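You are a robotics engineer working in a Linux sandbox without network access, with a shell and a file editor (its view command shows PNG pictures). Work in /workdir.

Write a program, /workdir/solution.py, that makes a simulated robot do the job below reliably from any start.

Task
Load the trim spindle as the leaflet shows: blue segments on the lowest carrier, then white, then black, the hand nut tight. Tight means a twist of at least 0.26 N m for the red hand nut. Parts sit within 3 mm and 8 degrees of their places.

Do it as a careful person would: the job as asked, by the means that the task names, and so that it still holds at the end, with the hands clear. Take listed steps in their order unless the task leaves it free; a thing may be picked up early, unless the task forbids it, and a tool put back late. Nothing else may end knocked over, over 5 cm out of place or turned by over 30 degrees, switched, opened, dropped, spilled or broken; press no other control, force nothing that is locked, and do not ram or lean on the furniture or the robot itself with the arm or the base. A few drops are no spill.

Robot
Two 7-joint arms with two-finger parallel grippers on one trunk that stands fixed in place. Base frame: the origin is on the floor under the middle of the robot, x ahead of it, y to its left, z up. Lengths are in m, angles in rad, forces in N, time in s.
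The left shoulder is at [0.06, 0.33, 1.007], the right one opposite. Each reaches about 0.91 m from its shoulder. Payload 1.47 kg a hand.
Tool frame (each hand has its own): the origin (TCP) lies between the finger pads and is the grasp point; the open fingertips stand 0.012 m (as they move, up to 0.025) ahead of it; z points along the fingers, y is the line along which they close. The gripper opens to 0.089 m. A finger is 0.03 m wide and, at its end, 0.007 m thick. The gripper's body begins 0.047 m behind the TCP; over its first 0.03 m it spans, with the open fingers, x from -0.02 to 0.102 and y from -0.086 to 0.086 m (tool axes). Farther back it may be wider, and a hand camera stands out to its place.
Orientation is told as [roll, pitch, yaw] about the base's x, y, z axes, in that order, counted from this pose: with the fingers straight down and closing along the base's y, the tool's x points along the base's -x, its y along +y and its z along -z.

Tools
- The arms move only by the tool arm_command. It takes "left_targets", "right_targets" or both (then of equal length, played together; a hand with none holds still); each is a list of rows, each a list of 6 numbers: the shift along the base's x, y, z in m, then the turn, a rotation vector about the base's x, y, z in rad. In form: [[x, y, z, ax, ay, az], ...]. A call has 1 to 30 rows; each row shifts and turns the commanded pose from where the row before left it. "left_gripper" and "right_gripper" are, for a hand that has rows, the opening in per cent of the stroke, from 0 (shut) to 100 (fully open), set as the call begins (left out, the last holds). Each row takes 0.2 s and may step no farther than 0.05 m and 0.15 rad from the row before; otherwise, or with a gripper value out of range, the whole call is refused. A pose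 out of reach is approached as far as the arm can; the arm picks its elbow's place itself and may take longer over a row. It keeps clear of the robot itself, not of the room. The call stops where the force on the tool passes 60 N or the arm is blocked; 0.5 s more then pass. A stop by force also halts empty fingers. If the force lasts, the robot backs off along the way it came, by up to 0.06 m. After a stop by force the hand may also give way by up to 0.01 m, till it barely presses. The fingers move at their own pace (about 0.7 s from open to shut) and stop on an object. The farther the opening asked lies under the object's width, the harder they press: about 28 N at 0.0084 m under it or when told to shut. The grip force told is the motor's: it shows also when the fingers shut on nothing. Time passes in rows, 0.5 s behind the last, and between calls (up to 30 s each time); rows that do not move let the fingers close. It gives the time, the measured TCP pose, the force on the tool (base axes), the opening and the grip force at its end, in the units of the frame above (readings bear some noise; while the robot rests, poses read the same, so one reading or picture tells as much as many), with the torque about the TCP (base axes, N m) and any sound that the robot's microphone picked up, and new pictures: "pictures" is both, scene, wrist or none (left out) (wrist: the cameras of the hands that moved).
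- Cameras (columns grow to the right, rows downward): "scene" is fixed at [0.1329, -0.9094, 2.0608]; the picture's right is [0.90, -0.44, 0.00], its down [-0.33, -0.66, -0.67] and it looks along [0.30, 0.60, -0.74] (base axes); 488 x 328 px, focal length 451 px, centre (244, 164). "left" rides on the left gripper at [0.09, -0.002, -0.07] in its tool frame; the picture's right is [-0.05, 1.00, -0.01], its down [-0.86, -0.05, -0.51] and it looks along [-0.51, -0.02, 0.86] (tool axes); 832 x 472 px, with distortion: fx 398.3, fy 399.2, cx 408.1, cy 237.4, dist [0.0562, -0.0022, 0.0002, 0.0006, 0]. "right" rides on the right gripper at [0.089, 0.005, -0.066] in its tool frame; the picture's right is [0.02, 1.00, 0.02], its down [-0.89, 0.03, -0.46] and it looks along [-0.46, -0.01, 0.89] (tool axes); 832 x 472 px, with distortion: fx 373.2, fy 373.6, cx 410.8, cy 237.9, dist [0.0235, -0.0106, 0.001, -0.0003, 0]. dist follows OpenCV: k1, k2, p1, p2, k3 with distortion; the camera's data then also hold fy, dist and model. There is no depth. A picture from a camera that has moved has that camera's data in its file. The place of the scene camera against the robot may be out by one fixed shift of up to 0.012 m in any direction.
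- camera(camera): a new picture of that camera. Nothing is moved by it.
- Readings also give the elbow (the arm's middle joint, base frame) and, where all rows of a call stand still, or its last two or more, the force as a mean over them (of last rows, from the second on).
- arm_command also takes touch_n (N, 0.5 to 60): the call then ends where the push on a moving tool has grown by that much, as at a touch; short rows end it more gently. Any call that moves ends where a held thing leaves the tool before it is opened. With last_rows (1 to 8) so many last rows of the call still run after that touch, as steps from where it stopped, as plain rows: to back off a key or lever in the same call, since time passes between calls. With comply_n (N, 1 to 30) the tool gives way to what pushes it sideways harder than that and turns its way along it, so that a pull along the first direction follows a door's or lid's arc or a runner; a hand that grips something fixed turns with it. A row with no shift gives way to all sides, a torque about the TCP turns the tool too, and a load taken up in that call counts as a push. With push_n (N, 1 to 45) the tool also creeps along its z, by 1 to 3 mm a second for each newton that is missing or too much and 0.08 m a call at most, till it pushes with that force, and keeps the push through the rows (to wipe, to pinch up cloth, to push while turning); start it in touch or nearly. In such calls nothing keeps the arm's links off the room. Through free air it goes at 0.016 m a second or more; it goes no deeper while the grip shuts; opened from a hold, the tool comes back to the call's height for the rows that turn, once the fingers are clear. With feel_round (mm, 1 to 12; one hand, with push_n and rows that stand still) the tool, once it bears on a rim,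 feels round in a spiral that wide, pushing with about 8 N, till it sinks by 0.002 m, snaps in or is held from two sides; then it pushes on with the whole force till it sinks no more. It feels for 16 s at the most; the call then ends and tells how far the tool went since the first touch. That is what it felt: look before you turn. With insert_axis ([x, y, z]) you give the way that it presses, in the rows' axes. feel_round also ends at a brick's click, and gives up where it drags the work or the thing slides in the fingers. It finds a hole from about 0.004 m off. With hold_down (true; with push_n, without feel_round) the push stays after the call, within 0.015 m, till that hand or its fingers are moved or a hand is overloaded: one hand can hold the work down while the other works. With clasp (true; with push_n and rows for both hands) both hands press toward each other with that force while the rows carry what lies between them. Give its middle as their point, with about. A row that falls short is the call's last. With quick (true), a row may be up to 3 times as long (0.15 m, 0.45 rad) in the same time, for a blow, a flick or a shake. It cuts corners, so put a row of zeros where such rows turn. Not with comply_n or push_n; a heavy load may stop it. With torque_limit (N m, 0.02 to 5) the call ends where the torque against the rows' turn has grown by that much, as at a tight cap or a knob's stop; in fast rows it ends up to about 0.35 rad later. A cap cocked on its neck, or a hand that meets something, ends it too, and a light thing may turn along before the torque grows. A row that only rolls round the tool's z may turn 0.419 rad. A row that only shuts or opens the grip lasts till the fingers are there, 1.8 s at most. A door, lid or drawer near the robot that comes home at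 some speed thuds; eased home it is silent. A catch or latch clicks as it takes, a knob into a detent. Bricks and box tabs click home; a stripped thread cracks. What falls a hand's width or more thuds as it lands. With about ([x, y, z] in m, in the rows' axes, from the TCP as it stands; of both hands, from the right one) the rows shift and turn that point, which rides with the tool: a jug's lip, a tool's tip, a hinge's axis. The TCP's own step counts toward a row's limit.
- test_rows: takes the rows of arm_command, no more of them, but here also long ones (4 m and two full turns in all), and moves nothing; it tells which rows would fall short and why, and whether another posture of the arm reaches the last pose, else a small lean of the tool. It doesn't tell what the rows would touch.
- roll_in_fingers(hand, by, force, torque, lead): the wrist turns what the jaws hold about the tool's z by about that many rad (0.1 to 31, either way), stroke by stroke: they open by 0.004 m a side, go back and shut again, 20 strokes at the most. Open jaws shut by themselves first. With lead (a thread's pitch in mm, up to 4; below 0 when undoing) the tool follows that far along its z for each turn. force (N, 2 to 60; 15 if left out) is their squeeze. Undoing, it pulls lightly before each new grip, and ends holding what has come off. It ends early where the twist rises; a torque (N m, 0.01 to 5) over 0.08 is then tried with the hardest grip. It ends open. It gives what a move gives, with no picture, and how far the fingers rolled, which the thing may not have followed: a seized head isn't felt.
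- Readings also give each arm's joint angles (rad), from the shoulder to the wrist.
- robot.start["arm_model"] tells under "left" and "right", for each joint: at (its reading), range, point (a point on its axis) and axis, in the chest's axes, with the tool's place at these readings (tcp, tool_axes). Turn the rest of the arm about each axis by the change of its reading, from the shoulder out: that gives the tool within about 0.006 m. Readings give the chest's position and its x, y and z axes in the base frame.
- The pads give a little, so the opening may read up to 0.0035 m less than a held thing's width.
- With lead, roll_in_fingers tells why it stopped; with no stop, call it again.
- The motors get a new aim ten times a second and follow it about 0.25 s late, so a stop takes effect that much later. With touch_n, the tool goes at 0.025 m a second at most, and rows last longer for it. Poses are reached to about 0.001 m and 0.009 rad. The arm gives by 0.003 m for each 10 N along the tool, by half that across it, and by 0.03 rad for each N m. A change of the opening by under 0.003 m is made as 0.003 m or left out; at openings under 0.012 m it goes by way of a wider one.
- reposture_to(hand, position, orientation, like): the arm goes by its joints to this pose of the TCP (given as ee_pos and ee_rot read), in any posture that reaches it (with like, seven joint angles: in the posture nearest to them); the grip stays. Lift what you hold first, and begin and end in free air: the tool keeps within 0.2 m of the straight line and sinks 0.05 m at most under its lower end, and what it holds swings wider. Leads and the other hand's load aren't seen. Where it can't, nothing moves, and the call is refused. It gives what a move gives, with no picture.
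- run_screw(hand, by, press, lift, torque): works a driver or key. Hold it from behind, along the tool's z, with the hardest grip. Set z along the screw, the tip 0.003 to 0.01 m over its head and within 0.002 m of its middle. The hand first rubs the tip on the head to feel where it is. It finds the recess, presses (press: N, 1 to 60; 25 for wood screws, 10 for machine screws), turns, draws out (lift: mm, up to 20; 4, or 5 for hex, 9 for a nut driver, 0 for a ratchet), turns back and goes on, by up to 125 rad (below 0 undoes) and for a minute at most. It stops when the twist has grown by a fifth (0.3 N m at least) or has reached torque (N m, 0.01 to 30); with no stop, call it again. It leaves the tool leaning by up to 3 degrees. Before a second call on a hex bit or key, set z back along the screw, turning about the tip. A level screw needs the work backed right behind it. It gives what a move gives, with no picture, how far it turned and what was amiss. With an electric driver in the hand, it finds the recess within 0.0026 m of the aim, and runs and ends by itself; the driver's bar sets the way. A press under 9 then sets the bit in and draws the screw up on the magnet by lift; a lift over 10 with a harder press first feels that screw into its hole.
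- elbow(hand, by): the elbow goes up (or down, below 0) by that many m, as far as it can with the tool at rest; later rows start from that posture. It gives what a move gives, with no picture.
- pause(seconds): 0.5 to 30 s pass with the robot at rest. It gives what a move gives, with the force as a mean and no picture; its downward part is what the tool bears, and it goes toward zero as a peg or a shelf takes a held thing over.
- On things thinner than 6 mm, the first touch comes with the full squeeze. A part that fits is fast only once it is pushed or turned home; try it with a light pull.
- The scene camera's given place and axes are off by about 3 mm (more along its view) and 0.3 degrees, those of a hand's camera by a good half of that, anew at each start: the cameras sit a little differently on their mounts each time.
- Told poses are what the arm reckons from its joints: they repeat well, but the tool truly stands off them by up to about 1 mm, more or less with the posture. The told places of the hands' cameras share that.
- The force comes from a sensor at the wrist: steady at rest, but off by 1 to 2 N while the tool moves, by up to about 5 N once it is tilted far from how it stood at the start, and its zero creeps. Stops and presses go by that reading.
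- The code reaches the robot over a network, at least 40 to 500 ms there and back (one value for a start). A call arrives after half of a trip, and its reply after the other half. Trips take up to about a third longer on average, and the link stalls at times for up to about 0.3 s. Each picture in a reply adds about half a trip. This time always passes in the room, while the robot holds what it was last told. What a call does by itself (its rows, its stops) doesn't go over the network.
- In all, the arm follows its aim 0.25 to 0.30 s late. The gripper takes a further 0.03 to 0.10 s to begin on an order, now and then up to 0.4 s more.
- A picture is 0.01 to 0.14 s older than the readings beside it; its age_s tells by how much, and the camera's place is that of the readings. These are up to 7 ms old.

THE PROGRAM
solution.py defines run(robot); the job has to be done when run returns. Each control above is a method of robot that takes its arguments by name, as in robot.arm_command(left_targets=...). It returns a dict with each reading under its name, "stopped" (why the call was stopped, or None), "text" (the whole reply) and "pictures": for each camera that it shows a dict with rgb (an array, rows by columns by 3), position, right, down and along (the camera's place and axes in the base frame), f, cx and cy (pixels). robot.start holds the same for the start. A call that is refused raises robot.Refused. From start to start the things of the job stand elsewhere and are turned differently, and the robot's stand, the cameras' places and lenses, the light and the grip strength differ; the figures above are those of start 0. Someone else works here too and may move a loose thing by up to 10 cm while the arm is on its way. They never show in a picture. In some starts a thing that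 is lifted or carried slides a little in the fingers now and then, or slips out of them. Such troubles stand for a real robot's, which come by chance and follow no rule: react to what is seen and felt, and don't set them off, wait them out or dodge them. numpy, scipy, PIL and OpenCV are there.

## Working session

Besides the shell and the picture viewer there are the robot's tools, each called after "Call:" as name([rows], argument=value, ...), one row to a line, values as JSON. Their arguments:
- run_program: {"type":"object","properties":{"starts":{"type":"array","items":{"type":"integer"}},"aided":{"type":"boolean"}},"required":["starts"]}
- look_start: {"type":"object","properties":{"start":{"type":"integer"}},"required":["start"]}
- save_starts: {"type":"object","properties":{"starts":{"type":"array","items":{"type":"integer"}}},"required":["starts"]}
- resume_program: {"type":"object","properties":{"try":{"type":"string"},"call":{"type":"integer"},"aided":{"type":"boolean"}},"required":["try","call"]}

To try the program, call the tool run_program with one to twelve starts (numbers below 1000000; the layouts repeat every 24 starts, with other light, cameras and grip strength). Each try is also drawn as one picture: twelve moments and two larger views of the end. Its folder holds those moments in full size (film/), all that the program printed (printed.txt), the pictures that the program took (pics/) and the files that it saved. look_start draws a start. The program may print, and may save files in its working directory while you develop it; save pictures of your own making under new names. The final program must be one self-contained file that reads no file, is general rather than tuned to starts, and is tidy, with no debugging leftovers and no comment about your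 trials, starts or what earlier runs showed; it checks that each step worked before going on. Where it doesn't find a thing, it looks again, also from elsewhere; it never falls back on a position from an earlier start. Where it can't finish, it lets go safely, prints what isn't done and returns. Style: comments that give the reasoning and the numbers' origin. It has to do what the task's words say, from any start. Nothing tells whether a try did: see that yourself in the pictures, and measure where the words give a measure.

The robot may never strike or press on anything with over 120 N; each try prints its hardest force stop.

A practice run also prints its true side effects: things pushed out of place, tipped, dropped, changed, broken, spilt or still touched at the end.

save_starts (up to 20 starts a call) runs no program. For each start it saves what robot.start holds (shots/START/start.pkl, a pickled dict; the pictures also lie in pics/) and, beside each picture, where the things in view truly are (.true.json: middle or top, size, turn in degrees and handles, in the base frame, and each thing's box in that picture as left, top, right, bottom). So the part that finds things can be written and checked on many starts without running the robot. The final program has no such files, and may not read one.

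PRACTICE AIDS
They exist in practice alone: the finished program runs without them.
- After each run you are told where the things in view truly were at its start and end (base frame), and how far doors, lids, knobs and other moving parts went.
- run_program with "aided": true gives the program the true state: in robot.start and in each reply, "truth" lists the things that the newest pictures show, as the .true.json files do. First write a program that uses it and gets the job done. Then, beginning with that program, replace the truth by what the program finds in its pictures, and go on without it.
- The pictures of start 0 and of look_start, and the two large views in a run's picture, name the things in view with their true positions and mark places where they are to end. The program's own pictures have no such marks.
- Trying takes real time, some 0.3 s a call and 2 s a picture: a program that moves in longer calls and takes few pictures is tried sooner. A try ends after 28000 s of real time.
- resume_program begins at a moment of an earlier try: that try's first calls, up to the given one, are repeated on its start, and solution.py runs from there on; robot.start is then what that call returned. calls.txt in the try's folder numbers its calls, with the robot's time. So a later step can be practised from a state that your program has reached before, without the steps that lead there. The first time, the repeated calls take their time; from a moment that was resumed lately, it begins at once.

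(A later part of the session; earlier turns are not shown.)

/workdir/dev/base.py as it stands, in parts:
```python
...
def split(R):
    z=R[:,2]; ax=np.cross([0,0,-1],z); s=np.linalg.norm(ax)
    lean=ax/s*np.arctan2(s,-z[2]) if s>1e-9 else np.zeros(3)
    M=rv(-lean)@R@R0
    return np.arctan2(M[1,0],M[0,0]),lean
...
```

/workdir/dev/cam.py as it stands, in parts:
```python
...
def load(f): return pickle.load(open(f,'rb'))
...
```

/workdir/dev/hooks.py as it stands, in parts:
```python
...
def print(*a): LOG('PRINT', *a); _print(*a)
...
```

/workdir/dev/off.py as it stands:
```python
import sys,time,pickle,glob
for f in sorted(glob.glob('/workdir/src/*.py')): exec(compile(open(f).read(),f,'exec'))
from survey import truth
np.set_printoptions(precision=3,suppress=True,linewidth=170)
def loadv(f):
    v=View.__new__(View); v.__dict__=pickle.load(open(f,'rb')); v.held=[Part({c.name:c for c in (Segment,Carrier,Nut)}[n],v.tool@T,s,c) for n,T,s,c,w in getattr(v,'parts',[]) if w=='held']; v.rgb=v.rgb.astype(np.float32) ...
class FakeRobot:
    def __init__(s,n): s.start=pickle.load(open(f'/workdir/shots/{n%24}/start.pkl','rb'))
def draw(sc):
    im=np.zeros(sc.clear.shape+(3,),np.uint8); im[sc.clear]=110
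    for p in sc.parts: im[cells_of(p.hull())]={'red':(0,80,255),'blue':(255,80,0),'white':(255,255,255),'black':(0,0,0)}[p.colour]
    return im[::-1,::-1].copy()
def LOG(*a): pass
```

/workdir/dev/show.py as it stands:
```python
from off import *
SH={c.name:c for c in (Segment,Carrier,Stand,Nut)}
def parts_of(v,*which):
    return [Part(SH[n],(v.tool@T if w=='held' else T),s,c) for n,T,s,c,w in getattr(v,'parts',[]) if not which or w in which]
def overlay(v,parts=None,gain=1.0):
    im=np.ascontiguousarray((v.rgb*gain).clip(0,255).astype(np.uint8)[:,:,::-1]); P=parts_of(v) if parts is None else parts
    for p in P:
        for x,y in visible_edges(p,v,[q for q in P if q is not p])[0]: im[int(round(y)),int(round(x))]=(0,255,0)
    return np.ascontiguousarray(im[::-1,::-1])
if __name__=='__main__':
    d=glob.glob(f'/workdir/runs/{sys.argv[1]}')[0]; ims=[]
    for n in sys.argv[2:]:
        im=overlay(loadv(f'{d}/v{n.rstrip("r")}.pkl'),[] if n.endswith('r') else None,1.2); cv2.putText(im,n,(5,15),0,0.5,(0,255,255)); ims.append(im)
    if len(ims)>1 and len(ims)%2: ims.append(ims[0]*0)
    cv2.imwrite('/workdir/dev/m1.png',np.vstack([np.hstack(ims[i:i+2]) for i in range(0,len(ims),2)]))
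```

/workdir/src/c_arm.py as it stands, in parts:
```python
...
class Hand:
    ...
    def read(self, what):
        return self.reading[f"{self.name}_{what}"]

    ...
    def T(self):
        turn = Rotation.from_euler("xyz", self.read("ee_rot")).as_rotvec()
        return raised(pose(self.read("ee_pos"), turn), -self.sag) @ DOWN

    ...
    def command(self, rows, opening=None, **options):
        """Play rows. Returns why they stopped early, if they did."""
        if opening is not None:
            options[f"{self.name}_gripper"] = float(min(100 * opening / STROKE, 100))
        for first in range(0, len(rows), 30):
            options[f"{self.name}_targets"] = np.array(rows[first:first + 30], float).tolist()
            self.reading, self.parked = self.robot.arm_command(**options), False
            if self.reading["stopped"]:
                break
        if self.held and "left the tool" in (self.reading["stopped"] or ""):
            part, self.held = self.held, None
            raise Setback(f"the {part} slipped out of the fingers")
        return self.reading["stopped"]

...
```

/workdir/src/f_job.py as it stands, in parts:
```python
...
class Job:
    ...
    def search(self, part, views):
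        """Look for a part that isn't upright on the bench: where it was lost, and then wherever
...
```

View /workdir/dev/m1.png

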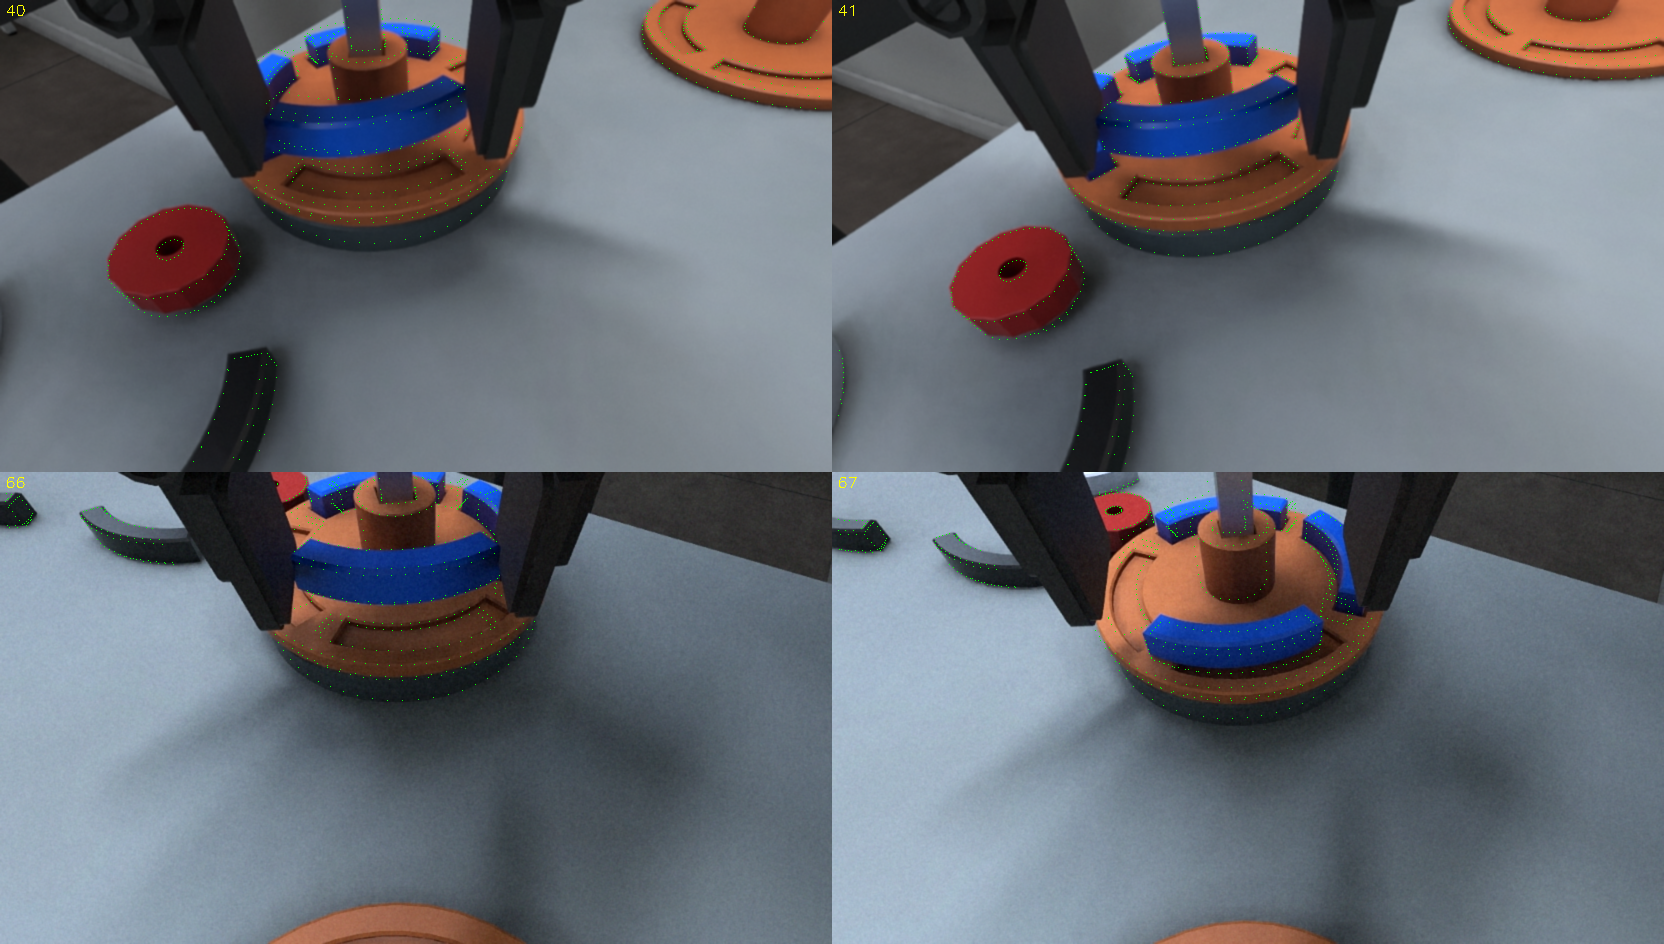

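```bash
cd /workdir/dev && cat > t16.py <<'EOF'
import glob,re,numpy as np
rows=[]
for f in sorted(glob.glob('/workdir/runs/0[23]*/log.txt')):
    L=open(f).read().splitlines()
    for i,l in enumerate(L):
        m=re.search(r'down \w+ segment (\w+) \[(.*?)\]mm \[(.*?)\]',l)
        if m:
            v=np.array((m[2]+' '+m[3]).split(),float); rows.append(v)
            if v[2]<-1.5: print(f.split('/')[3],l[7:],'|',L[i+1][7:100])
R=np.array(rows); print(len(R),R.mean(0).round(2),R.std(0).round(2))
r=np.hypot(R[:,0],R[:,1])
for a,b in((0,.4),(.4,.7),(.7,1),(1,1.3),(1.3,5)): k=(r>=a)&(r<b); print(a,b,k.sum(),(R[k,2]<-1.5).sum())
print(np.histogram(R[:,2],np.arange(-4,3,.5)))
EOF
python t16.py; cd ../runs/032_start37; sed -E 's/ T\[.*Q\[[^]]*\]//' calls_log.txt | awk '$2>=939 && $2<=1052' | cut -c1-200 | sed "s/'//g; s/_targets//; s/_gripper/_g/"; awk '$1>=939 && $1<=1130' log.txt | grep track | cut -c1-100
```

```text
021_start13 v151 down blue segment True [-0.6  0.9 -1.6]mm [0.3 0.  0.2]deg | v152 track 0.5373 [-0.5 -0.1  0.4]mm [ 0.  0. -0.]deg
027_start7 v43 down blue segment True [ 0.5 -0.4 -2. ]mm [ 0.3 -0.  -0. ]deg | v43 felt blue segment None [-1.   0.5  1.4]mm [ 0.  -0.6  1.2]deg
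029_start25 v34 down blue segment True [-1.1  0.  -2.2]mm [ 0.2 -0.2  0.3]deg | v34 felt blue segment stopped in row 2 (left hand): it sank and bears again, or is held from 
029_start28 v25 down blue segment True [-0.3 -0.6 -1.6]mm [-0.1 -0.5  0.2]deg | v26 track 0.5916 [-0.5 -0.6 -0. ]mm [ 0.   0.  -0.1]deg
030_start25 v34 down blue segment True [ 0.3  0.  -2.2]mm [ 0.1  0.2 -0.1]deg | v34 felt blue segment stopped in row 2 (left hand): it sank and bears again, or is held from 
031_start43 v26 down blue segment True [ 0.4  0.4 -2.2]mm [-0.1 -0.  -0.2]deg | v26 felt blue segment stopped in row 2 (left hand): it sank and bears again, or is held from 
032_start37 v41 down blue segment True [-1.  -1.  -2.9]mm [ 0.  -0.2  0.4]deg | v41 PRINT Setback: the blue segment slipped out of the fingers.
032_start37 v66 down blue segment True [ 0.2  0.5 -3.1]mm [-0.2 -0.2 -0.2]deg | v66 felt blue segment None [-2.5  2.4 -2.1]mm [-0.5  0.1 -1.1]deg
032_start37 v71 down blue segment True [-0.8 -0.5 -8.7]mm [ 0.4 -0.3 -0.3]deg | v71 PRINT Setback: the blue segment met something over its pocket.
032_start50 v27 down blue segment True [ 0.5  0.  -1.8]mm [-0.4 -0.2 -0.3]deg | v27 felt blue segment None [-0.4  0.6  0.1]mm [-0.2  0.7 -1.6]deg
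032_start50 v53 down white segment True [-0.1  1.  -1.6]mm [ 0.  -0.4  0.3]deg | v54 track 0.6893 [-0.4 -0.   0.2]mm [ 0.   0.  -0.4]deg
474 [-0.1   0.03  0.03 -0.01 -0.03  0.02] [0.42 0.45 0.76 0.18 0.19 0.19]
0 0.4 136 1
0.4 0.7 187 5
0.7 1 119 1
1 1.3 29 3
1.3 5 3 1
(array([  0,   1,   1,   3,   5,  17,  35, 141, 144,  93,  31,   2,   0]), array([-4. , -3.5, -3. , -2.5, -2. , -1.5, -1. , -0.5,  0. ,  0.5,  1. ,
        1.5,  2. ,  2.5]))
349 939.6 arm {left_g: 100.0, left: 21x[0.0, 0.6, 0.2, 0.1, 0.2, 114.6]} -> [601.7  70.6 890.4] [ -0.1   0.1 -90.9] F[-0.3, -0.6, -0.1] w0.0888 g0.1 
351 967.7 rep {} -> [ 340.   329.8 1037.3] [   0.     0.1 -180. ] F[-0.1, -0.2, 0.4] w0.0888 g0.1 
352 974.0 arm {right_g: 100.0, right: 26x[323.8, 304.2, -148.8, 59.1, -31.1, 91.5]} -> [664.3 -26.1 889. ] [  2.4  50.7 -74.3] F[-0.7, -0.4, -0.5] w0.0888 g0.1 
353 976.6 arm {right_g: 29.181430383387863, right: 9x[-13.7, 61.3, -80.0, 0.1, 0.2, 0.0]} -> [650.4  35.8 808.7] [  2.1  50.9 -74.3] F[-1.1, -0.6, -0.1] w0.026 g0.1 
354 978.7 arm {touch_n: 6, right: 6x[0.2, -0.6, -26.2, 0.0, -0.0, -0.3]} -> [650.9  35.  782.7] [  2.1  50.8 -74.8] F[-1.0, -0.4, -0.1] w0.026 g0.0 
355 979.7 arm {right_g: 0.0, right: 1x[0.0, 0.0, 0.0, 0.0, 0.0, 0.0]} -> [650.9  34.9 782.7] [  2.1  50.9 -74.9] F[-1.0, -0.4, 0.1] w0.0112 g27.7 
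356 997.2 arm {touch_n: 10, right: 30x[-54.3, 135.9, 4.1, -8.1, -22.5, -84.9]} -> [595.2 170.4 786.2] [  15.3   54.5 -151.3] F[-0.3, -0.2, 1.0] w0.0112 g28.0 
357 999.3 arm {touch_n: 10, right: 2x[-24.2, -17.4, 0.0, 1.3, -1.9, -2.4]} -> [571.4 152.9 786.7] [  15.2   56.9 -154.3] F[0.1, -0.2, 0.9] w0.0112 g28.1 
359 1001.4 arm {touch_n: 4, right: 6x[4.8, 0.4, -27.8, 2.8, 4.9, -5.4]} -> [576.3 154.  761.1] [   7.2   53.2 -165.9] F[-1.9, -0.9, 4.1] w0.0112 g28.2 
360 1002.9 arm {right_g: 21.62162162162162, right: 1x[0.0, 0.0, 0.0, 0.0, 0.0, 0.0]} -> [576.3 153.9 760.9] [   7.    53.3 -166.1] F[-0.1, -0.3, 0.9] w0.0188 g0.0 
361 1004.3 arm {right: 4x[0.0, 0.0, 127.9, 0.0, 0.0, -0.0]} -> [576.1 153.6 885.9] [   7.2   53.  -166. ] F[0.0, 0.0, 1.3] w0.0188 g0.0 
362 1007.5 rep {} -> [ 339.7 -330.2 1036.6] [   0.1    0.2 -179.9] F[0.6, -0.1, 0.3] w0.0188 g0.1 
363 1011.2 arm {left_g: 100.0, left: 15x[270.9, -184.5, -146.9, 5.3, 8.7, -58.0]} -> [611.2 145.  890.4] [  0.   -9.  121.6] F[-0.1, -0.1, 0.2] w0.0888 g0.0 
365 1014.9 arm {left_g: 81.28412785182717, left: 8x[-7.5, 13.2, -109.3, 0.0, 0.0, -0.1]} -> [604.2 158.3 780.9] [  0.   -9.  121.7] F[-0.2, -0.1, 0.5] w0.0728 g0.0 
366 1016.6 arm {touch_n: 6, left: 5x[-0.5, -0.1, -21.5, 0.0, 0.0, -0.3]} -> [603.3 158.4 759.5] [  0.   -9.  121.7] F[-0.1, 0.0, 0.3] w0.0728 g0.0 
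367 1018.4 arm {left_g: 0.0, left: 1x[0.0, 0.0, 0.0, 0.0, 0.0, 0.0]} -> [603.2 158.6 759.7] [  0.   -9.  121.4] F[-0.2, -0.1, 0.2] w0.0585 g27.7 
368 1027.7 arm {touch_n: 10, left: 24x[40.9, -94.2, 38.7, -3.0, 0.6, 93.4]} -> [644.8  63.7 798.5] [  -0.1   -9.  -145.1] F[-0.4, -0.2, -0.1] w0.0585 g28.3 
370 1030.0 arm {left: 3x[0.0, 0.0, 91.9, -0.0, 0.0, 0.0]} -> [644.5  64.3 888.8] [  -0.1   -9.  -145.1] F[-0.4, -0.1, 0.0] w0.0585 g28.2 
371 1033.3 arm {left: 9x[-37.9, 102.4, 1.6, -0.0, 0.0, 0.0]} -> [607.4 167.2 891.7] [  -0.2   -9.  -145.1] F[-0.3, -0.2, 0.0] w0.0585 g27.9 
372 1042.9 arm {touch_n: 10, left: 26x[-0.8, -0.5, -106.9, -0.1, -0.1, 0.0]} -> [606.7 166.7 784.6] [  -0.2   -9.  -145.2] F[-0.3, -0.4, 0.1] w0.0585 g28.0 
374 1045.1 arm {touch_n: 4, left: 6x[-0.1, 0.1, -29.4, -0.8, 0.9, 0.3]} -> [607.2 166.8 759. ] [   0.1  -10.2 -145.2] F[-0.3, -0.3, 0.4] w0.0585 g28.3 stopped in row 6 (left hand): the f
375 1046.2 arm {left_g: 74.88738738738739, left: 1x[0.0, 0.0, 0.0, 0.0, 0.0, 0.0]} -> [607.1 166.8 758.9] [   0.1  -10.2 -145.2] F[-0.5, -0.4, 0.1] w0.0664 g0.1 
376 1047.6 arm {left: 4x[0.0, 0.0, 131.5, -0.0, 0.0, 0.0]} -> [606.4 166.6 890. ] [   0.   -10.1 -145.1] F[-0.5, -0.3, -0.2] w0.0664 g0.1 
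377 1050.3 arm {left: 10x[-49.3, 153.3, 128.4, 12.2, -40.0, -32.1]} -> [ 557.8  319.9 1018.3] [   0.3   29.9 -179.9] F[-0.5, -0.5, -0.3] w0.0664 g0.0 
1027.7 v108 track 0.1481 [-8.1  0.6  0.9]mm [ 0.   0.  -0.5]deg
```

```bash
cd /workdir/dev; python - <<'EOF'
import sys; sys.argv=['x']
from show import *
d='/workdir/runs/032_start37'
last=None
for k in range(100,175):
    v=pickle.load(open(f'{d}/v{k}.pkl','rb'))
    st=[t['centre'][:2] for t in (v['truth'] or []) if 'stand' in t['name']]
    me=[np.round(T[:2,3],3).tolist() for n,T,s,c,w in v['parts'] if w=='stand']
    wh=[t['centre'] for t in (v['truth'] or []) if 'white' in t['name'] and not any(np.hypot(t['centre'][0]-a,t['centre'][1]-b)<0.01 for a,b in((.659,-.295),(.537,-.251),(.717,-.231)))]
    if (st,wh)!=last and (st or wh): print(k,st,me,wh); last=(st,wh)
EOF
python show.py 032_start37 108 111 118 148
```

```text
100 [[0.604, 0.038]] [[0.604, 0.037]] [[0.535, -0.094, 0.739]]
107 [[0.571, -0.082]] [[0.604, 0.037]] [[0.512, -0.11, 0.739]]
118 [[0.511, -0.171]] [[0.708, 0.153]] [[-0.006, -0.352, -0.001]]
169 [[0.513, -0.174]] [[0.706, 0.137]] [[-0.006, -0.352, -0.001]]
```

View /workdir/dev/m1.png

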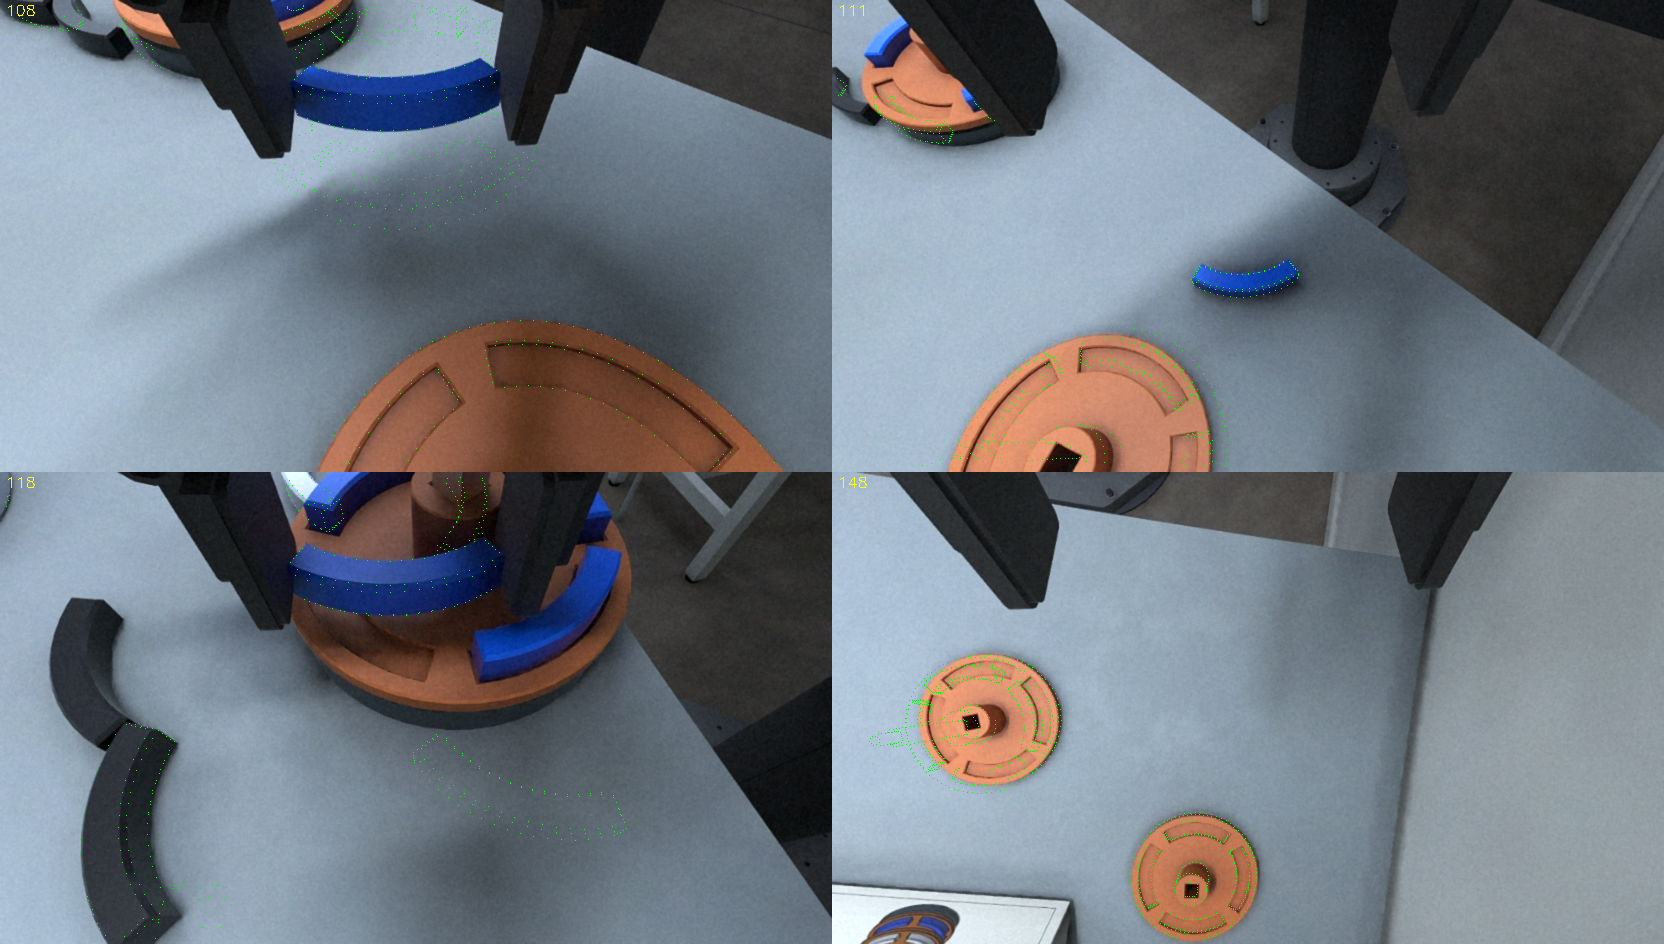

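```bash
cd /workdir/runs/032_start37; c() { sed -E 's/ T\[[^]]*\]//' calls_log.txt | awk -v a=$1 -v b=$2 '$2>=a && $2<=b' | sed "s/'//g; s/_targets//; s/_gripper/_g/; s/  */ /g" | cut -c1-${3:-250}; }; c 1438 1452; cd ../032_start50; grep -B7 -A3 "PRINT Set" log.txt | cut -c1-170; t=$(grep "fell short" log.txt | awk '{print $1}'); c $(echo "$t-14"|bc) $t;  t=$(grep "go down" log.txt | awk '{print $1}'); c $(echo "$t-80"|bc) $t 330
```

```text
482 1440.2 arm {left: 6x[151.2, 159.7, -0.6, -0.2, 0.1, -0.0]} -> [ 787.1 189.2 1018.2] [ 0.4 30.1 -179.9] F[-0.7, -0.1, -0.2] E[0.25, 0.25, 1.22] Q[0.48, 0.6, -0.37, 1.3, 0.15, 0.75, 0.14] w0.0885 g0.1 
484 1443.9 arm {left: 6x[-130.0, 180.7, 0.2, 0.3, 0.1, 0.1]} -> [ 656.7 368.9 1017.5] [ 0.2 30. 180. ] F[-0.8, 0.0, -1.0] E[0.13, 0.33, 1.3] Q[0.35, 0.08, -0.43, 2.01, 0.14, 0.54, -0.18] w0.0885 g0.1 
486 1447.8 arm {left: 6x[-139.6, 151.0, 0.9, 0.2, 0.0, 0.1]} -> [ 525.4 497.1 1018.2] [ -4.2 29.1 175.5] F[10.2, -34.0, 1.2] E[0.02, 0.37, 1.3] Q[0.22, -0.31, -0.58, 2.35, -0.03, 0.56, -0.42] w0.084 g0.0 
487 1448.9 arm {left: 1x[-8.3, 22.8, 0.2, -3.7, -0.8, 2.4]} -> [ 524.4 498.8 1019. ] [ -6.1 28.3 175.1] F[-5.1, -7.3, 2.4] E[0.02, 0.36, 1.3] Q[0.19, -0.3, -0.55, 2.35, -0.08, 0.56, -0.38] w0.0871 g3.1 stopped in row 1 (left hand): the force on the t
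488 1451.3 arm {left: 5x[32.7, -178.9, -0.6, -5.4, -1.5, 1.9]} -> [ 557.3 322.2 1018.8] [ 2.3 30.8 -179. ] F[-0.7, 0.0, -0.2] E[0.03, 0.35, 1.3] Q[0.25, -0.28, -0.23, 2.39, -0.08, 0.49, 0.07] w0.082 g0.1 
  40.2 v7 tri 0.7303 1.031 []
  63.9 v10 mount 43 6 [ 0.8 -0.9 -0.3]mm [-0.2  0.  -0.1]deg 0.7177 0.1775 [-0.22  0.07 -0.1 ]
  92.4 v13 mount 62 7 [-2.3  0.3 -1.9]mm [-0.1  0.  -0. ]deg 1.386 0.2038 [-0.22  0.27 -0.04]
  92.4 v13 felt 0.7327 1.031 -0.0002
  92.4 v13 MOVE stand at [0.709, 0.224] 43 left lean 0 w 12 tw 0 -> [0.64, 0.242] 43
 117.4 v14 short [-1.5 -1.8 -7.9]mm [ 0.4 -0.3 -0.7]deg
 118.4 v14 short [-4.4 -1.8 -5.9]mm [ 0.6 -0.6 -0.2]deg
 120.3 v14 PRINT Setback: the left arm fell short.
 121.5 v14 short [6.  4.2 8.8]mm [-0.7  0.6  0.5]deg
 132.3 v16 track 0.8136 [ 0.4 -0.1  0.9]mm [ 0.  0. -0.]deg
 136.7 v17 track 0.7935 [-1.4 -0.   0.1]mm [ 0.  0. -0.]deg
--
 612.1 v62 way 34 0.3405 [ 59  59  59  59  59  59  59 126 141 190 190 190]
 632.2 v63 held carrier [0.62 0.6  0.59 0.32] [-1.1  0.4 -0.3]mm [0.  0.1 0.1]deg
 632.2 v63 track 0.737 [-0.  -0.   0.3]mm [0.  0.  0.5]deg
 636.4 v63 down carrier stopped in row 7 (left hand): the force on the tool changed by as much as was asked; the commanded pose now lies on the row's line, as far along a
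 653.6 v63 down carrier None [  0.2   0.3 -22.1]mm [ 1.7  0.3 -4.2]deg
 660.7 v63 down carrier stopped in row 2 (left hand): it sank and bears again, or is held from two sides; the commanded pose is now the measured one [ -0.    1.3 -12.8]mm
 673.1 v63 down carrier stopped in row 2 (left hand): it sank and bears again, or is held from two sides; the commanded pose is now the measured one [ -0.5  -1.3 -11.2]mm
 691.3 v63 PRINT Setback: the carrier doesn't go down the post.
 692.1 v63 short [-5.3  1.2  9.2]mm [ 0.5 -0.9  0.7]deg
 696.5 v63 way 22 0.0004644 [170  67  67  67  67  67  67  67]
 705.7 v64 held carrier [0.28 0.41 0.24 0.24] [ 3.6 -1.7  2.3]mm [-4.5 -6.  -2.4]degbash: bc: command not found
bash: bc: command not found
```

```bash
cat > /workdir/dev/c.sh <<'EOF'
#!/bin/bash
# c.sh RUN t0 t1 [width]
sed -E 's/ E\[.*Q\[[^]]*\]//; s/; the commanded.*//; s/ TEXT.*//' /workdir/runs/$1/calls_log.txt | awk -v a=$2 -v b=$3 '$2>=a && $2<=b' | sed "s/'//g; s/_targets//; s/_gripper/_g/; s/  */ /g; s/the force on the tool changed by as much as was asked/touch/; s/stopped in //; s/ (left hand)//; s/ (right hand)//" | cut -c1-${4:-250}
EOF
chmod +x /workdir/dev/c.sh; cd /workdir; dev/c.sh 032_start50 106 122; dev/c.sh 032_start50 632 720; awk '$1>=590 && $1<=612 || $1>=705 && $1<=790' runs/032_start50/log.txt | grep -v "seated\|track\|way" | cut -c1-150; cd dev; python show.py 032_start50 63 64
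```

```text
45 108.8 arm {touch_n: 6, left: 16x[-0.0, 0.2, -79.0, 0.1, 0.1, -0.1]} -> [708.7 226.7 824.2] [-0.1 0. 44.3] F[-0.1, 0.5, 0.3] T[-0.07, -0.02, 0.0] w0.026 g0.0 
46 109.8 arm {left_g: 0.0, left: 1x[0.0, 0.0, 0.0, 0.0, 0.0, 0.0]} -> [708. 227. 823.4] [ 0. 0. 43.6] F[-1.1, 1.1, 0.2] T[-0.03, 0.04, -0.13] w0.0124 g28.0 
47 110.7 arm {left: 1x[0.0, 0.0, 1.0, 0.0, 0.0, 0.0]} -> [708. 227. 823.4] [ 0.1 0. 43.6] F[-2.7, 1.3, 0.3] T[-0.03, -0.03, -0.22] w0.0124 g28.1 
48 111.5 arm {left: 1x[0.0, 0.0, 1.0, 0.0, 0.0, 0.0]} -> [708. 227. 823.4] [ 0.1 0.1 43.6] F[-2.6, 1.2, -1.7] T[-0.03, -0.04, -0.24] w0.0124 g27.8 
49 112.4 arm {left: 1x[0.0, 0.0, 1.0, 0.0, 0.0, 0.0]} -> [708. 227. 823.4] [ 0.2 0.1 43.7] F[-2.2, 1.0, -4.7] T[-0.02, 0.0, -0.23] w0.0124 g28.2 
50 113.2 arm {left: 1x[0.0, 0.0, 1.0, 0.0, 0.0, 0.0]} -> [708.1 227. 823.4] [ 0.2 0.1 43.7] F[-2.0, 0.8, -7.2] T[-0.02, 0.03, -0.24] w0.0124 g27.4 
51 114.0 arm {left: 1x[0.0, 0.0, 1.0, 0.0, 0.0, 0.0]} -> [708.1 227. 823.4] [ 0.2 0.2 43.7] F[-2.1, 0.6, -10.5] T[-0.04, 0.02, -0.23] w0.0124 g27.9 
52 117.4 arm {touch_n: 14, left: 14x[-68.1, 15.0, 0.0, -0.0, -0.2, -0.7]} -> [642.3 241.7 831.3] [-0.4 -0.3 43.8] F[4.6, 0.1, -12.4] T[-0.18, -0.14, 0.08] w0.0124 g27.5 
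53 118.4 arm {touch_n: 14, left: 2x[-2.3, 0.3, -7.9, 0.1, 0.5, -0.7]} -> [644.5 243.7 829.3] [-0.6 -0.6 43.2] F[8.0, 1.0, -5.1] T[-0.15, -0.18, 0.14] w0.0124 g28.0 
54 120.3 arm {left_g: 29.69423613411568, left: 1x[0.0, 0.0, 0.0, 0.0, 0.0, 0.0]} -> [644.6 243.6 829.8] [-0.6 -0.5 43.2] F[-0.4, 0.3, 0.2] T[-0.05, -0.05, -0.01] w0.0264 g0.1 
55 121.5 arm {left: 2x[0.0, 0.0, 72.6, 0.0, -0.0, -0.0]} -> [637.5 242.5 893.5] [ 0.1 0.1 42.7] F[-0.2, 0.3, 0.1] T[-0.05, -0.02, 0.0] w0.0264 g0.0 
262 632.2 arm {touch_n: 10, left: 7x[2.5, -61.9, 0.0, 0.0, -0.0, 0.8]} -> [648.4 244.9 922. ] [ 0. 0. -167.1] F[-0.8, 0.6, -0.9] T[-0.08, -0.12, -0.02] w0.0299 g28.1 
264 634.3 arm {touch_n: 6, left: 6x[1.5, -0.1, -29.8, 0.2, -0.2, 0.4]} -> [649.4 244.5 891.5] [ 0. 0. -166.5] F[-1.0, 0.1, -0.8] T[-0.02, -0.16, -0.01] w0.0299 g27.5 
265 636.4 arm {touch_n: 8, left: 10x[0.5, 0.3, -38.3, 0.2, -0.2, -0.1]} -> [650.8 245.5 881.4] [ -0.3 0.8 -166.5] F[2.1, 1.2, -1.4] T[-0.05, -0.22, 0.0] w0.0287 g28.0 row 7: touch
266 653.6 arm {push_n: 8, feel_round: 3, insert_axis: [0, 0, -1], left: 2x[0.0, 0.0, 0.0, 0.0, 0.0, 0.0]} -> [650.1 244.5 877.3] [ -1.9 0.6 -162.5] F[9.9, -0.1, 3.4] T[-0.13, -0.55, 0.09] w0.0287 g28.1 
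267 660.7 arm {push_n: 8, feel_round: 3, insert_axis: [0, 0, -1], left: 2x[0.0, 0.0, 0.0, 0.0, 0.0, 0.0]} -> [650.1 243.5 868. ] [ -3.6 -2.8 -160.5] F[0.2, 0.1, -0.7] T[-0.09, -0.17, 0.04] w0.0287 g27.8 row 2: it sank and bears again, or is held from
268 661.6 arm {left: 1x[0.0, 0.0, 2.0, 0.0, 0.0, 4.0]} -> [650. 243.8 868.4] [ -3.2 -2.8 -157.4] F[0.0, 1.1, -4.4] T[-0.32, -0.26, -0.39] w0.0287 g28.0 
269 673.1 arm {push_n: 8, feel_round: 3, insert_axis: [0, 0, -1], left: 2x[0.0, 0.0, 0.0, 0.0, 0.0, 0.0]} -> [649.1 245.9 866.4] [ -3. -1.8 -153.7] F[-0.4, 1.2, -1.9] T[-0.14, -0.1, -0.19] w0.0292 g28.1 row 2: it sank and bears again, or is held from
270 674.1 arm {left: 1x[0.0, 0.0, 2.0, 0.0, 0.0, -8.0]} -> [648.8 245.7 868.4] [ -2.8 -1.8 -160.7] F[-1.6, 0.2, -2.3] T[-0.37, -0.33, 0.44] w0.0287 g28.3 
271 691.3 arm {push_n: 8, feel_round: 3, insert_axis: [0, 0, -1], left: 2x[0.0, 0.0, 0.0, 0.0, 0.0, 0.0]} -> [648.9 246.2 866.9] [ -2. -2. -165.9] F[4.4, -0.9, 5.7] T[-0.32, -0.21, 0.24] w0.0296 g27.6 
272 692.1 arm {left: 1x[0.0, 0.0, 35.5, -0.0, 0.0, -0.0]} -> [643.7 244. 893.3] [ -2.5 -2.9 -166.6] F[1.1, -3.2, -1.2] T[-0.14, -0.15, 0.0] w0.0287 g27.7 
273 693.7 arm {left: 1x[5.2, 2.2, 9.1, -0.3, -1.0, 0.7]} -> [649.5 250.3 903.9] [ -2.2 -1.9 -165.6] F[-0.8, 0.2, -1.0] T[-0.04, -0.13, -0.03] w0.0287 g27.6 
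274 696.5 arm {left: 10x[-63.0, 135.1, -1.5, -0.0, 0.0, 0.0]} -> [586.2 385.7 902.6] [ -2.3 -1.9 -165.6] F[-0.9, 0.1, -1.1] T[-0.02, -0.13, -0.02] w0.0287 g27.9 
275 705.7 arm {touch_n: 10, left: 25x[0.3, -0.3, -103.0, -0.1, -0.0, 0.0]} -> [586.9 385.6 799.8] [ -2.3 -1.9 -165.6] F[-0.8, 0.1, -1.0] T[-0.02, -0.12, -0.02] w0.0287 g28.0 
277 708.2 arm {touch_n: 4, left: 7x[0.6, -0.8, -31.4, -1.0, 7.3, 2.6]} -> [587.5 384.6 772.2] [ -3. -8.1 -163. ] F[-0.9, 0.1, -1.1] T[-0.03, -0.15, -0.02] w0.0287 g27.9 row 7: touch
278 710.0 arm {left_g: 41.32882882882882, left: 1x[0.0, 0.0, 0.0, 0.0, 0.0, 0.0]} -> [587.2 384. 770.8] [ -3.1 -8.2 -162.9] F[-0.9, 0.2, 0.1] T[-0.03, -0.14, -0.02] w0.0364 g0.1 
279 711.4 arm {left: 4x[0.0, 0.0, 131.6, -0.0, 0.0, -0.0]} -> [586.5 384.1 903.2] [ -3. -8.1 -162.9] F[-1.0, 0.3, -0.3] T[-0.05, -0.15, -0.02] w0.0364 g0.0 
280 713.5 arm {left: 7x[-29.6, -64.0, 113.7, 2.5, -38.5, -16.4]} -> [ 557.2 320.6 1016.2] [ 0.1 29.8 -179.9] F[-0.8, 0.9, 0.0] T[-0.11, -0.1, -0.09] w0.0364 g0.0 
282 719.1 arm {left_g: 100.0, left: 11x[111.8, -76.6, -113.8, 0.5, 29.8, -1.5]} -> [669.9 244.3 902.1] [ 0.1 0.1 178.4] F[-0.8, 0.1, 0.2] T[-0.03, -0.13, -0.02] w0.0887 g0.2 
 601.2 v61 post -0.2891 [np.float64(1.5), np.float64(0.4)]
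 601.2 v61 MOVE carrier at [0.635, 0.584] 39 left lean 0 w 31 tw 0 SEAT
 705.7 v64 held carrier [0.28 0.41 0.24 0.24] [ 3.6 -1.7  2.3]mm [-4.5 -6.  -2.4]deg
 723.6 v67 post -6.919 [np.float64(8.4), np.float64(7.3)]
 723.6 v67 MOVE carrier at [0.585, 0.385] 39 left lean 0 w 31 tw 0 SEAT
 749.3 v69 held carrier [0.64 0.61 0.61 0.31] [ 0.2 -0.6  0.4]mm [ 0.1 -0.1 -0.1]deg
 753.5 v69 down carrier stopped in row 7 (left hand): the force on the tool changed by as much as was asked; the commanded pose now lies on the row's 
 759.9 v69 down carrier stopped in row 2 (left hand): it sank and bears again, or is held from two sides; the commanded pose is now the measured one [
 768.6 v69 down carrier stopped in row 2 (left hand): it sank and bears again, or is held from two sides; the commanded pose is now the measured one [
 770.6 v70 MOVE black segment at [0.617, 0.094] 38 left lean 0 w 65 tw 0 SEAT
```

View /workdir/dev/m1.png

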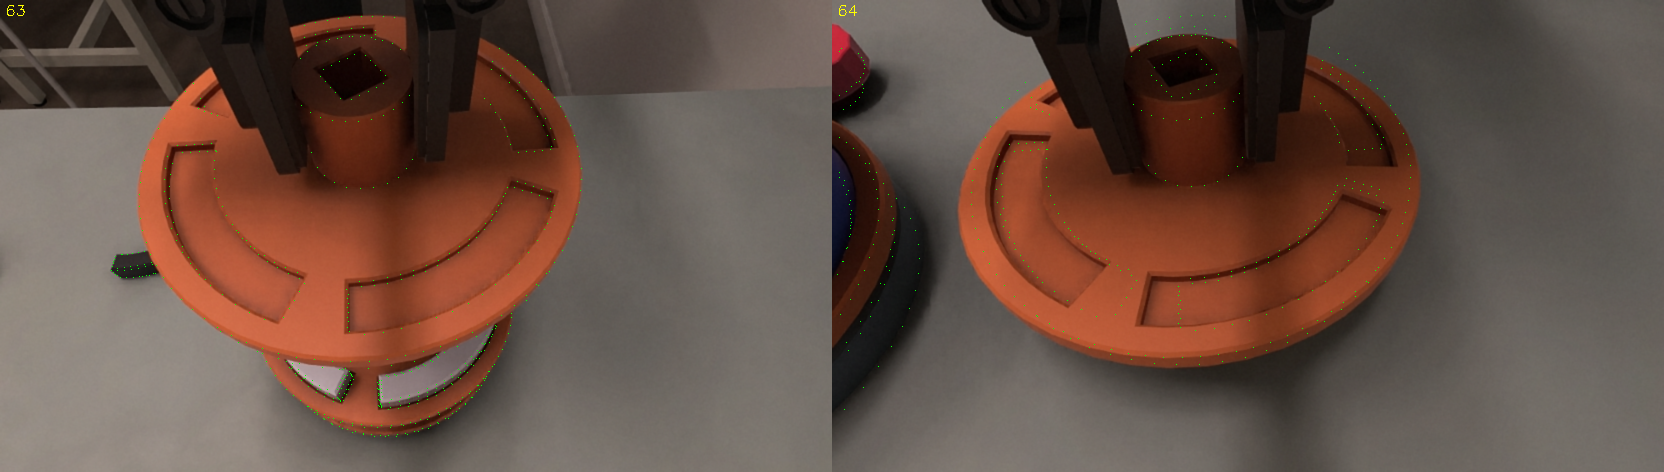

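```bash
cd /workdir/dev && cat > t17.py <<'EOF'
import glob,re,numpy as np
n=0
for f in sorted(glob.glob('/workdir/runs/0[23]*/log.txt')):
    L=open(f).read().splitlines(); sc=None; seq=[]; tier=0
    for i,l in enumerate(L):
        m=re.search(r' felt ([\d.]+) ([\d.]+)',l)
        if m: sc=float(m[2])
        m=re.search(r'post \S+ \[(.*)\]',l)
        if m: tier=len([x for x in m[1].split(',') if x.strip()])
        m=re.search(r'down carrier (.*?) \[([^\[]*?)\]mm \[(.*?)\]',l)
        if m:
            v=np.array((m[2]+' '+m[3]).split(),float); past=(94-32*tier)*sc+v[2]
            seq.append(('-' if m[1]=='None' else 'T' if 'changed' in m[1] else 'S')+f'{v[0]:.1f},{v[1]:.1f} up{-v[2]:.0f} past{past:.1f}')
        elif seq:
            n+=1
            if len(seq)>1: print(f.split('/')[3],tier,sc,seq)
            seq=[]
print(n)
EOF
python t17.py; cd ../runs; grep -h "'touch_n': 14" 0{29,30,31,32}*/calls_log.txt -B1 | grep -v "^--" | sed -E 's/.*targets.: .([0-9]+x[^]]*\]).*-> (\[[^]]*\]).* F(\[[^]]*\]).* g[0-9.]+/\1 \2 \3/' | paste - - | sed -E 's/^1x\[[^]]*\]//; s/  */ /g' | cut -c1-200 | head -40
```

```text
020_start12 0 0.9914 ['T0.3,0.1 up90 past3.6', 'S-1.3,1.0 up23 past70.2']
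021_start19 1 0.9779 ['T0.5,-0.2 up57 past3.7', 'S-0.8,-0.0 up-1 past61.7']
021_start19 2 0.9779 ['T-0.3,-0.0 up26 past3.2', '-1.0,-4.4 up-0 past29.6']
025_start7 2 0.9402 ['T1.7,-0.3 up24 past4.2', 'S3.3,-0.5 up18 past10.3', 'S-1.8,1.0 up-1 past29.4']
029_start25 0 1.019 ['T0.6,-0.1 up84 past12.3', 'S1.0,0.2 up28 past67.7']
029_start26 1 1.032 ['T0.1,-0.0 up60 past4.0', 'S-0.7,0.7 up-1 past64.6']
030_start34 0 1.05 ['T0.2,-0.8 up94 past5.0', 'S-0.4,-1.2 up29 past70.1']
030_start35 1 1.011 ['T0.1,0.2 up58 past4.2', 'S-0.3,0.1 up-0 past63.1']
030_start36 2 0.9895 ['T-0.0,0.1 up26 past3.3', 'S-1.0,-0.4 up-1 past30.5']
030_start38 2 0.9414 ['T2.2,-0.5 up24 past4.1', '-0.2,2.4 up19 past9.6', 'S-1.2,7.5 up13 past15.2', '--0.9,7.1 up-1 past29.6']
031_start41 1 1.009 ['T-0.1,0.9 up59 past3.8', 'S-3.2,0.7 up-0 past63.1']
032_start31 0 0.9375 ['T0.1,-0.1 up85 past2.9', 'S-0.7,-0.3 up19 past69.1']
032_start41 2 1.011 ['T-0.3,0.1 up26 past3.8', 'S-3.5,2.6 up-0 past30.3']
032_start50 2 1.031 ['T1.2,-0.6 up26 past4.7', '-0.2,0.3 up22 past8.8', 'S-0.0,1.3 up13 past18.1', 'S-0.5,-1.3 up11 past19.7']
032_start50 2 1.031 ['T-0.1,0.2 up28 past3.0', 'S-1.4,1.0 up28 past3.2', 'S-0.5,0.5 up-0 past31.4']
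129
 [673.2 232.1 823.1] [-2.0, 0.4, -9.5] 	9x[-41.2, -6.1, 0.0, -0.4, -0.3, -24.6] [631.8 225. 823.5] [-0.2, -0.9, -10.5] 
 [683. 173.7 835.2] [-1.9, 0.4, -8.0] 	11x[-51.0, 20.3, 0.0, -0.0, -0.3, 26.2] [633.5 193.6 836. ] [2.5, 0.7, -10.9] 
 [707.3 227.2 822.1] [1.5, -0.8, -11.3] 	15x[-67.3, 22.8, 0.0, -0.1, -0.1, 1.1] [640.5 249.7 823.7] [3.0, -0.6, -11.8] 
 [731.6 74.3 820.4] [0.8, -0.8, -9.9] 	30x[-133.2, -62.9, 0.0, -0.1, 0.0, -25.8] [600.1 10.5 821.3] [0.8, 0.4, -10.0] 
 [664.9 -10.8 823.7] [0.6, 0.9, -10.6] 	13x[-64.9, -3.2, 0.0, -0.1, -0.2, -24.4] [601.6 -15.2 823.6] [2.0, -1.8, -11.3] 
 [685.3 -62.1 824.1] [0.3, 1.4, -11.2] 	19x[-77.3, -47.9, 0.0, -0.2, -0.1, -14.3] [ 607.3 -109.2 828.9] [-0.1, 0.1, -14.2] 
 [665.5 52.6 821.2] [-0.5, -0.1, -9.8] 	18x[-81.5, -34.6, 0.0, 0.1, 0.2, -22.1] [584.1 17.5 824.5] [-0.1, 0.0, -16.1] 
 [726.2 129.7 835.3] [-0.3, -0.9, -8.3] 	23x[-112.1, 7.4, 0.0, 0.2, -0.1, 12.0] [614.1 136.1 835.2] [0.9, -0.4, -11.0] 
 [682.3 172.5 835.3] [0.4, -0.1, -10.3] 	12x[-50.3, 29.5, 0.0, -0.1, -0.1, 25.7] [632.6 202.5 836. ] [2.1, 0.3, -9.3] 
 [681.6 177.5 838.2] [1.0, -0.2, -10.3] 	11x[-49.6, 16.5, 0.0, -0.2, -0.1, 1.1] [632.4 194.1 838.5] [1.3, -0.6, -9.9] 
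 [712.7 75.8 831.6] [5.5, -3.0, -7.4] 	26x[-122.4, 29.0, 0.0, -0.6, -0.4, -25.7] [587.8 106.2 833.5] [2.2, -0.5, -14.5] stopped in row 26 (left hand): the force on the tool changed by as much as was a
 [718. 181.9 827.5] [0.2, -0.4, -9.4] 	17x[-78.0, 20.1, 0.0, 0.1, 0.2, 25.2] [639.9 201.9 827.7] [0.3, 0.3, -10.5] 
 [675. 218.9 821.3] [-0.6, -0.1, -10.4] 	7x[-27.0, 15.1, 0.0, 0.0, -0.6, 26.5] [647.6 234.5 821.3] [-0.4, -0.1, -11.9] 
 [679.5 165.3 828.9] [0.7, -0.6, -8.7] 	14x[-55.5, 36.7, 0.0, 0.0, -0.1, 21.8] [623.8 200.9 829.3] [0.7, -0.9, -9.9] 
 [675.3 68.2 822. ] [-0.3, 0.3, -11.2] 	18x[-83.3, 21.8, 0.0, -0.3, 0.1, 25.7] [593.3 89.4 822.5] [0.0, 0.6, -11.8] 
 [668.9 249.9 838.3] [1.2, -0.1, -11.6] 	6x[-28.9, 0.1, 0.0, -0.1, -0.2, 24.8] [640. 249. 838.] [1.0, -0.2, -11.9] 
 [709.9 134.2 833.1] [1.8, -0.3, -9.4] 	22x[-109.9, -4.2, 0.0, -0.0, -0.1, 25.1] [599.4 129.7 837.6] [0.4, 0.7, -14.0] 
 [678.1 274.8 835.4] [-1.3, 0.4, -9.1] 	10x[-46.1, -0.8, 0.0, 0.1, -0.1, 25.4] [632.4 273.5 835.2] [0.3, 0.0, -10.9] 
 [744.5 147.5 831.5] [1.4, -0.6, -9.3] 	28x[-138.5, -18.1, 0.0, 0.2, -0.2, 23.8] [607.4 131.7 831.4] [-0.7, 1.3, -10.2] 
 [627.7 101.6 829.3] [1.5, -0.6, -7.8] 	6x[-27.7, -3.6, 0.0, -0.1, -0.0, 24.0] [600.7 98.1 829.1] [-0.4, 0.2, -9.0] 
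 [641.6 297.6 818.2] [1.0, -0.2, -8.9] 	2x[-1.6, -7.6, 0.0, -0.0, 0.2, 13.0] [639.5 289.9 818.6] [0.0, 0.0, -9.4] 
 [717.8 33.8 819.6] [0.1, -0.5, -11.0] 	24x[-119.7, 7.3, 0.0, 0.2, -0.4, 25.3] [598.2 41. 820.5] [0.7, 0.2, -10.9] 
 [668.2 248.9 836.5] [0.9, -0.3, -10.6] 	6x[-28.2, 1.1, 0.0, 0.2, -0.1, 26.0] [640.2 250. 836.6] [0.5, 0.2, -11.9] 
 [685.7 232.3 836. ] [0.2, -0.1, -10.3] 	10x[-45.7, 1.7, 0.0, 0.0, -0.3, 13.2] [639.9 234.7 837. ] [0.9, 0.5, -11.7] 
 [722.1 205.7 816.2] [0.4, 0.6, -8.5] 	17x[-82.1, 12.3, 0.0, -0.1, -0.1, 26.5] [640.9 216.7 816.8] [-0.1, 0.3, -8.6] 
 [670. 232. 822.] [0.5, -0.2, -10.2] 	7x[-30.0, 18.0, 0.0, -0.3, -0.5, -25.4] [640.8 250.6 827.3] [0.3, 0.3, -12.3] 
2x[-0.8, -0.6, -5.3, 0.2, 0.6, -0.4] [640.9 249.9 822.6] [1.6, 1.5, -9.5] 	1x[0.0, 0.0, 1.0, 0.0, 0.0, 0.0] [679.7 172.8 835. ] [1.2, -0.2, -9.5] 
11x[-47.7, 21.2, 0.0, 0.0, -0.1, 24.5] [632.8 193.8 835.2] [0.1, -0.4, -11.8] 	1x[0.0, 0.0, 1.0, 0.0, 0.0, 0.0] [708.1 227. 823.4] [-2.1, 0.6, -10.5] 
14x[-68.1, 15.0, 0.0, -0.0, -0.2, -0.7] [642.3 241.7 831.3] [4.6, 0.1, -12.4] 	2x[-2.3, 0.3, -7.9, 0.1, 0.5, -0.7] [644.5 243.7 829.3] [8.0, 1.0, -5.1] 
```

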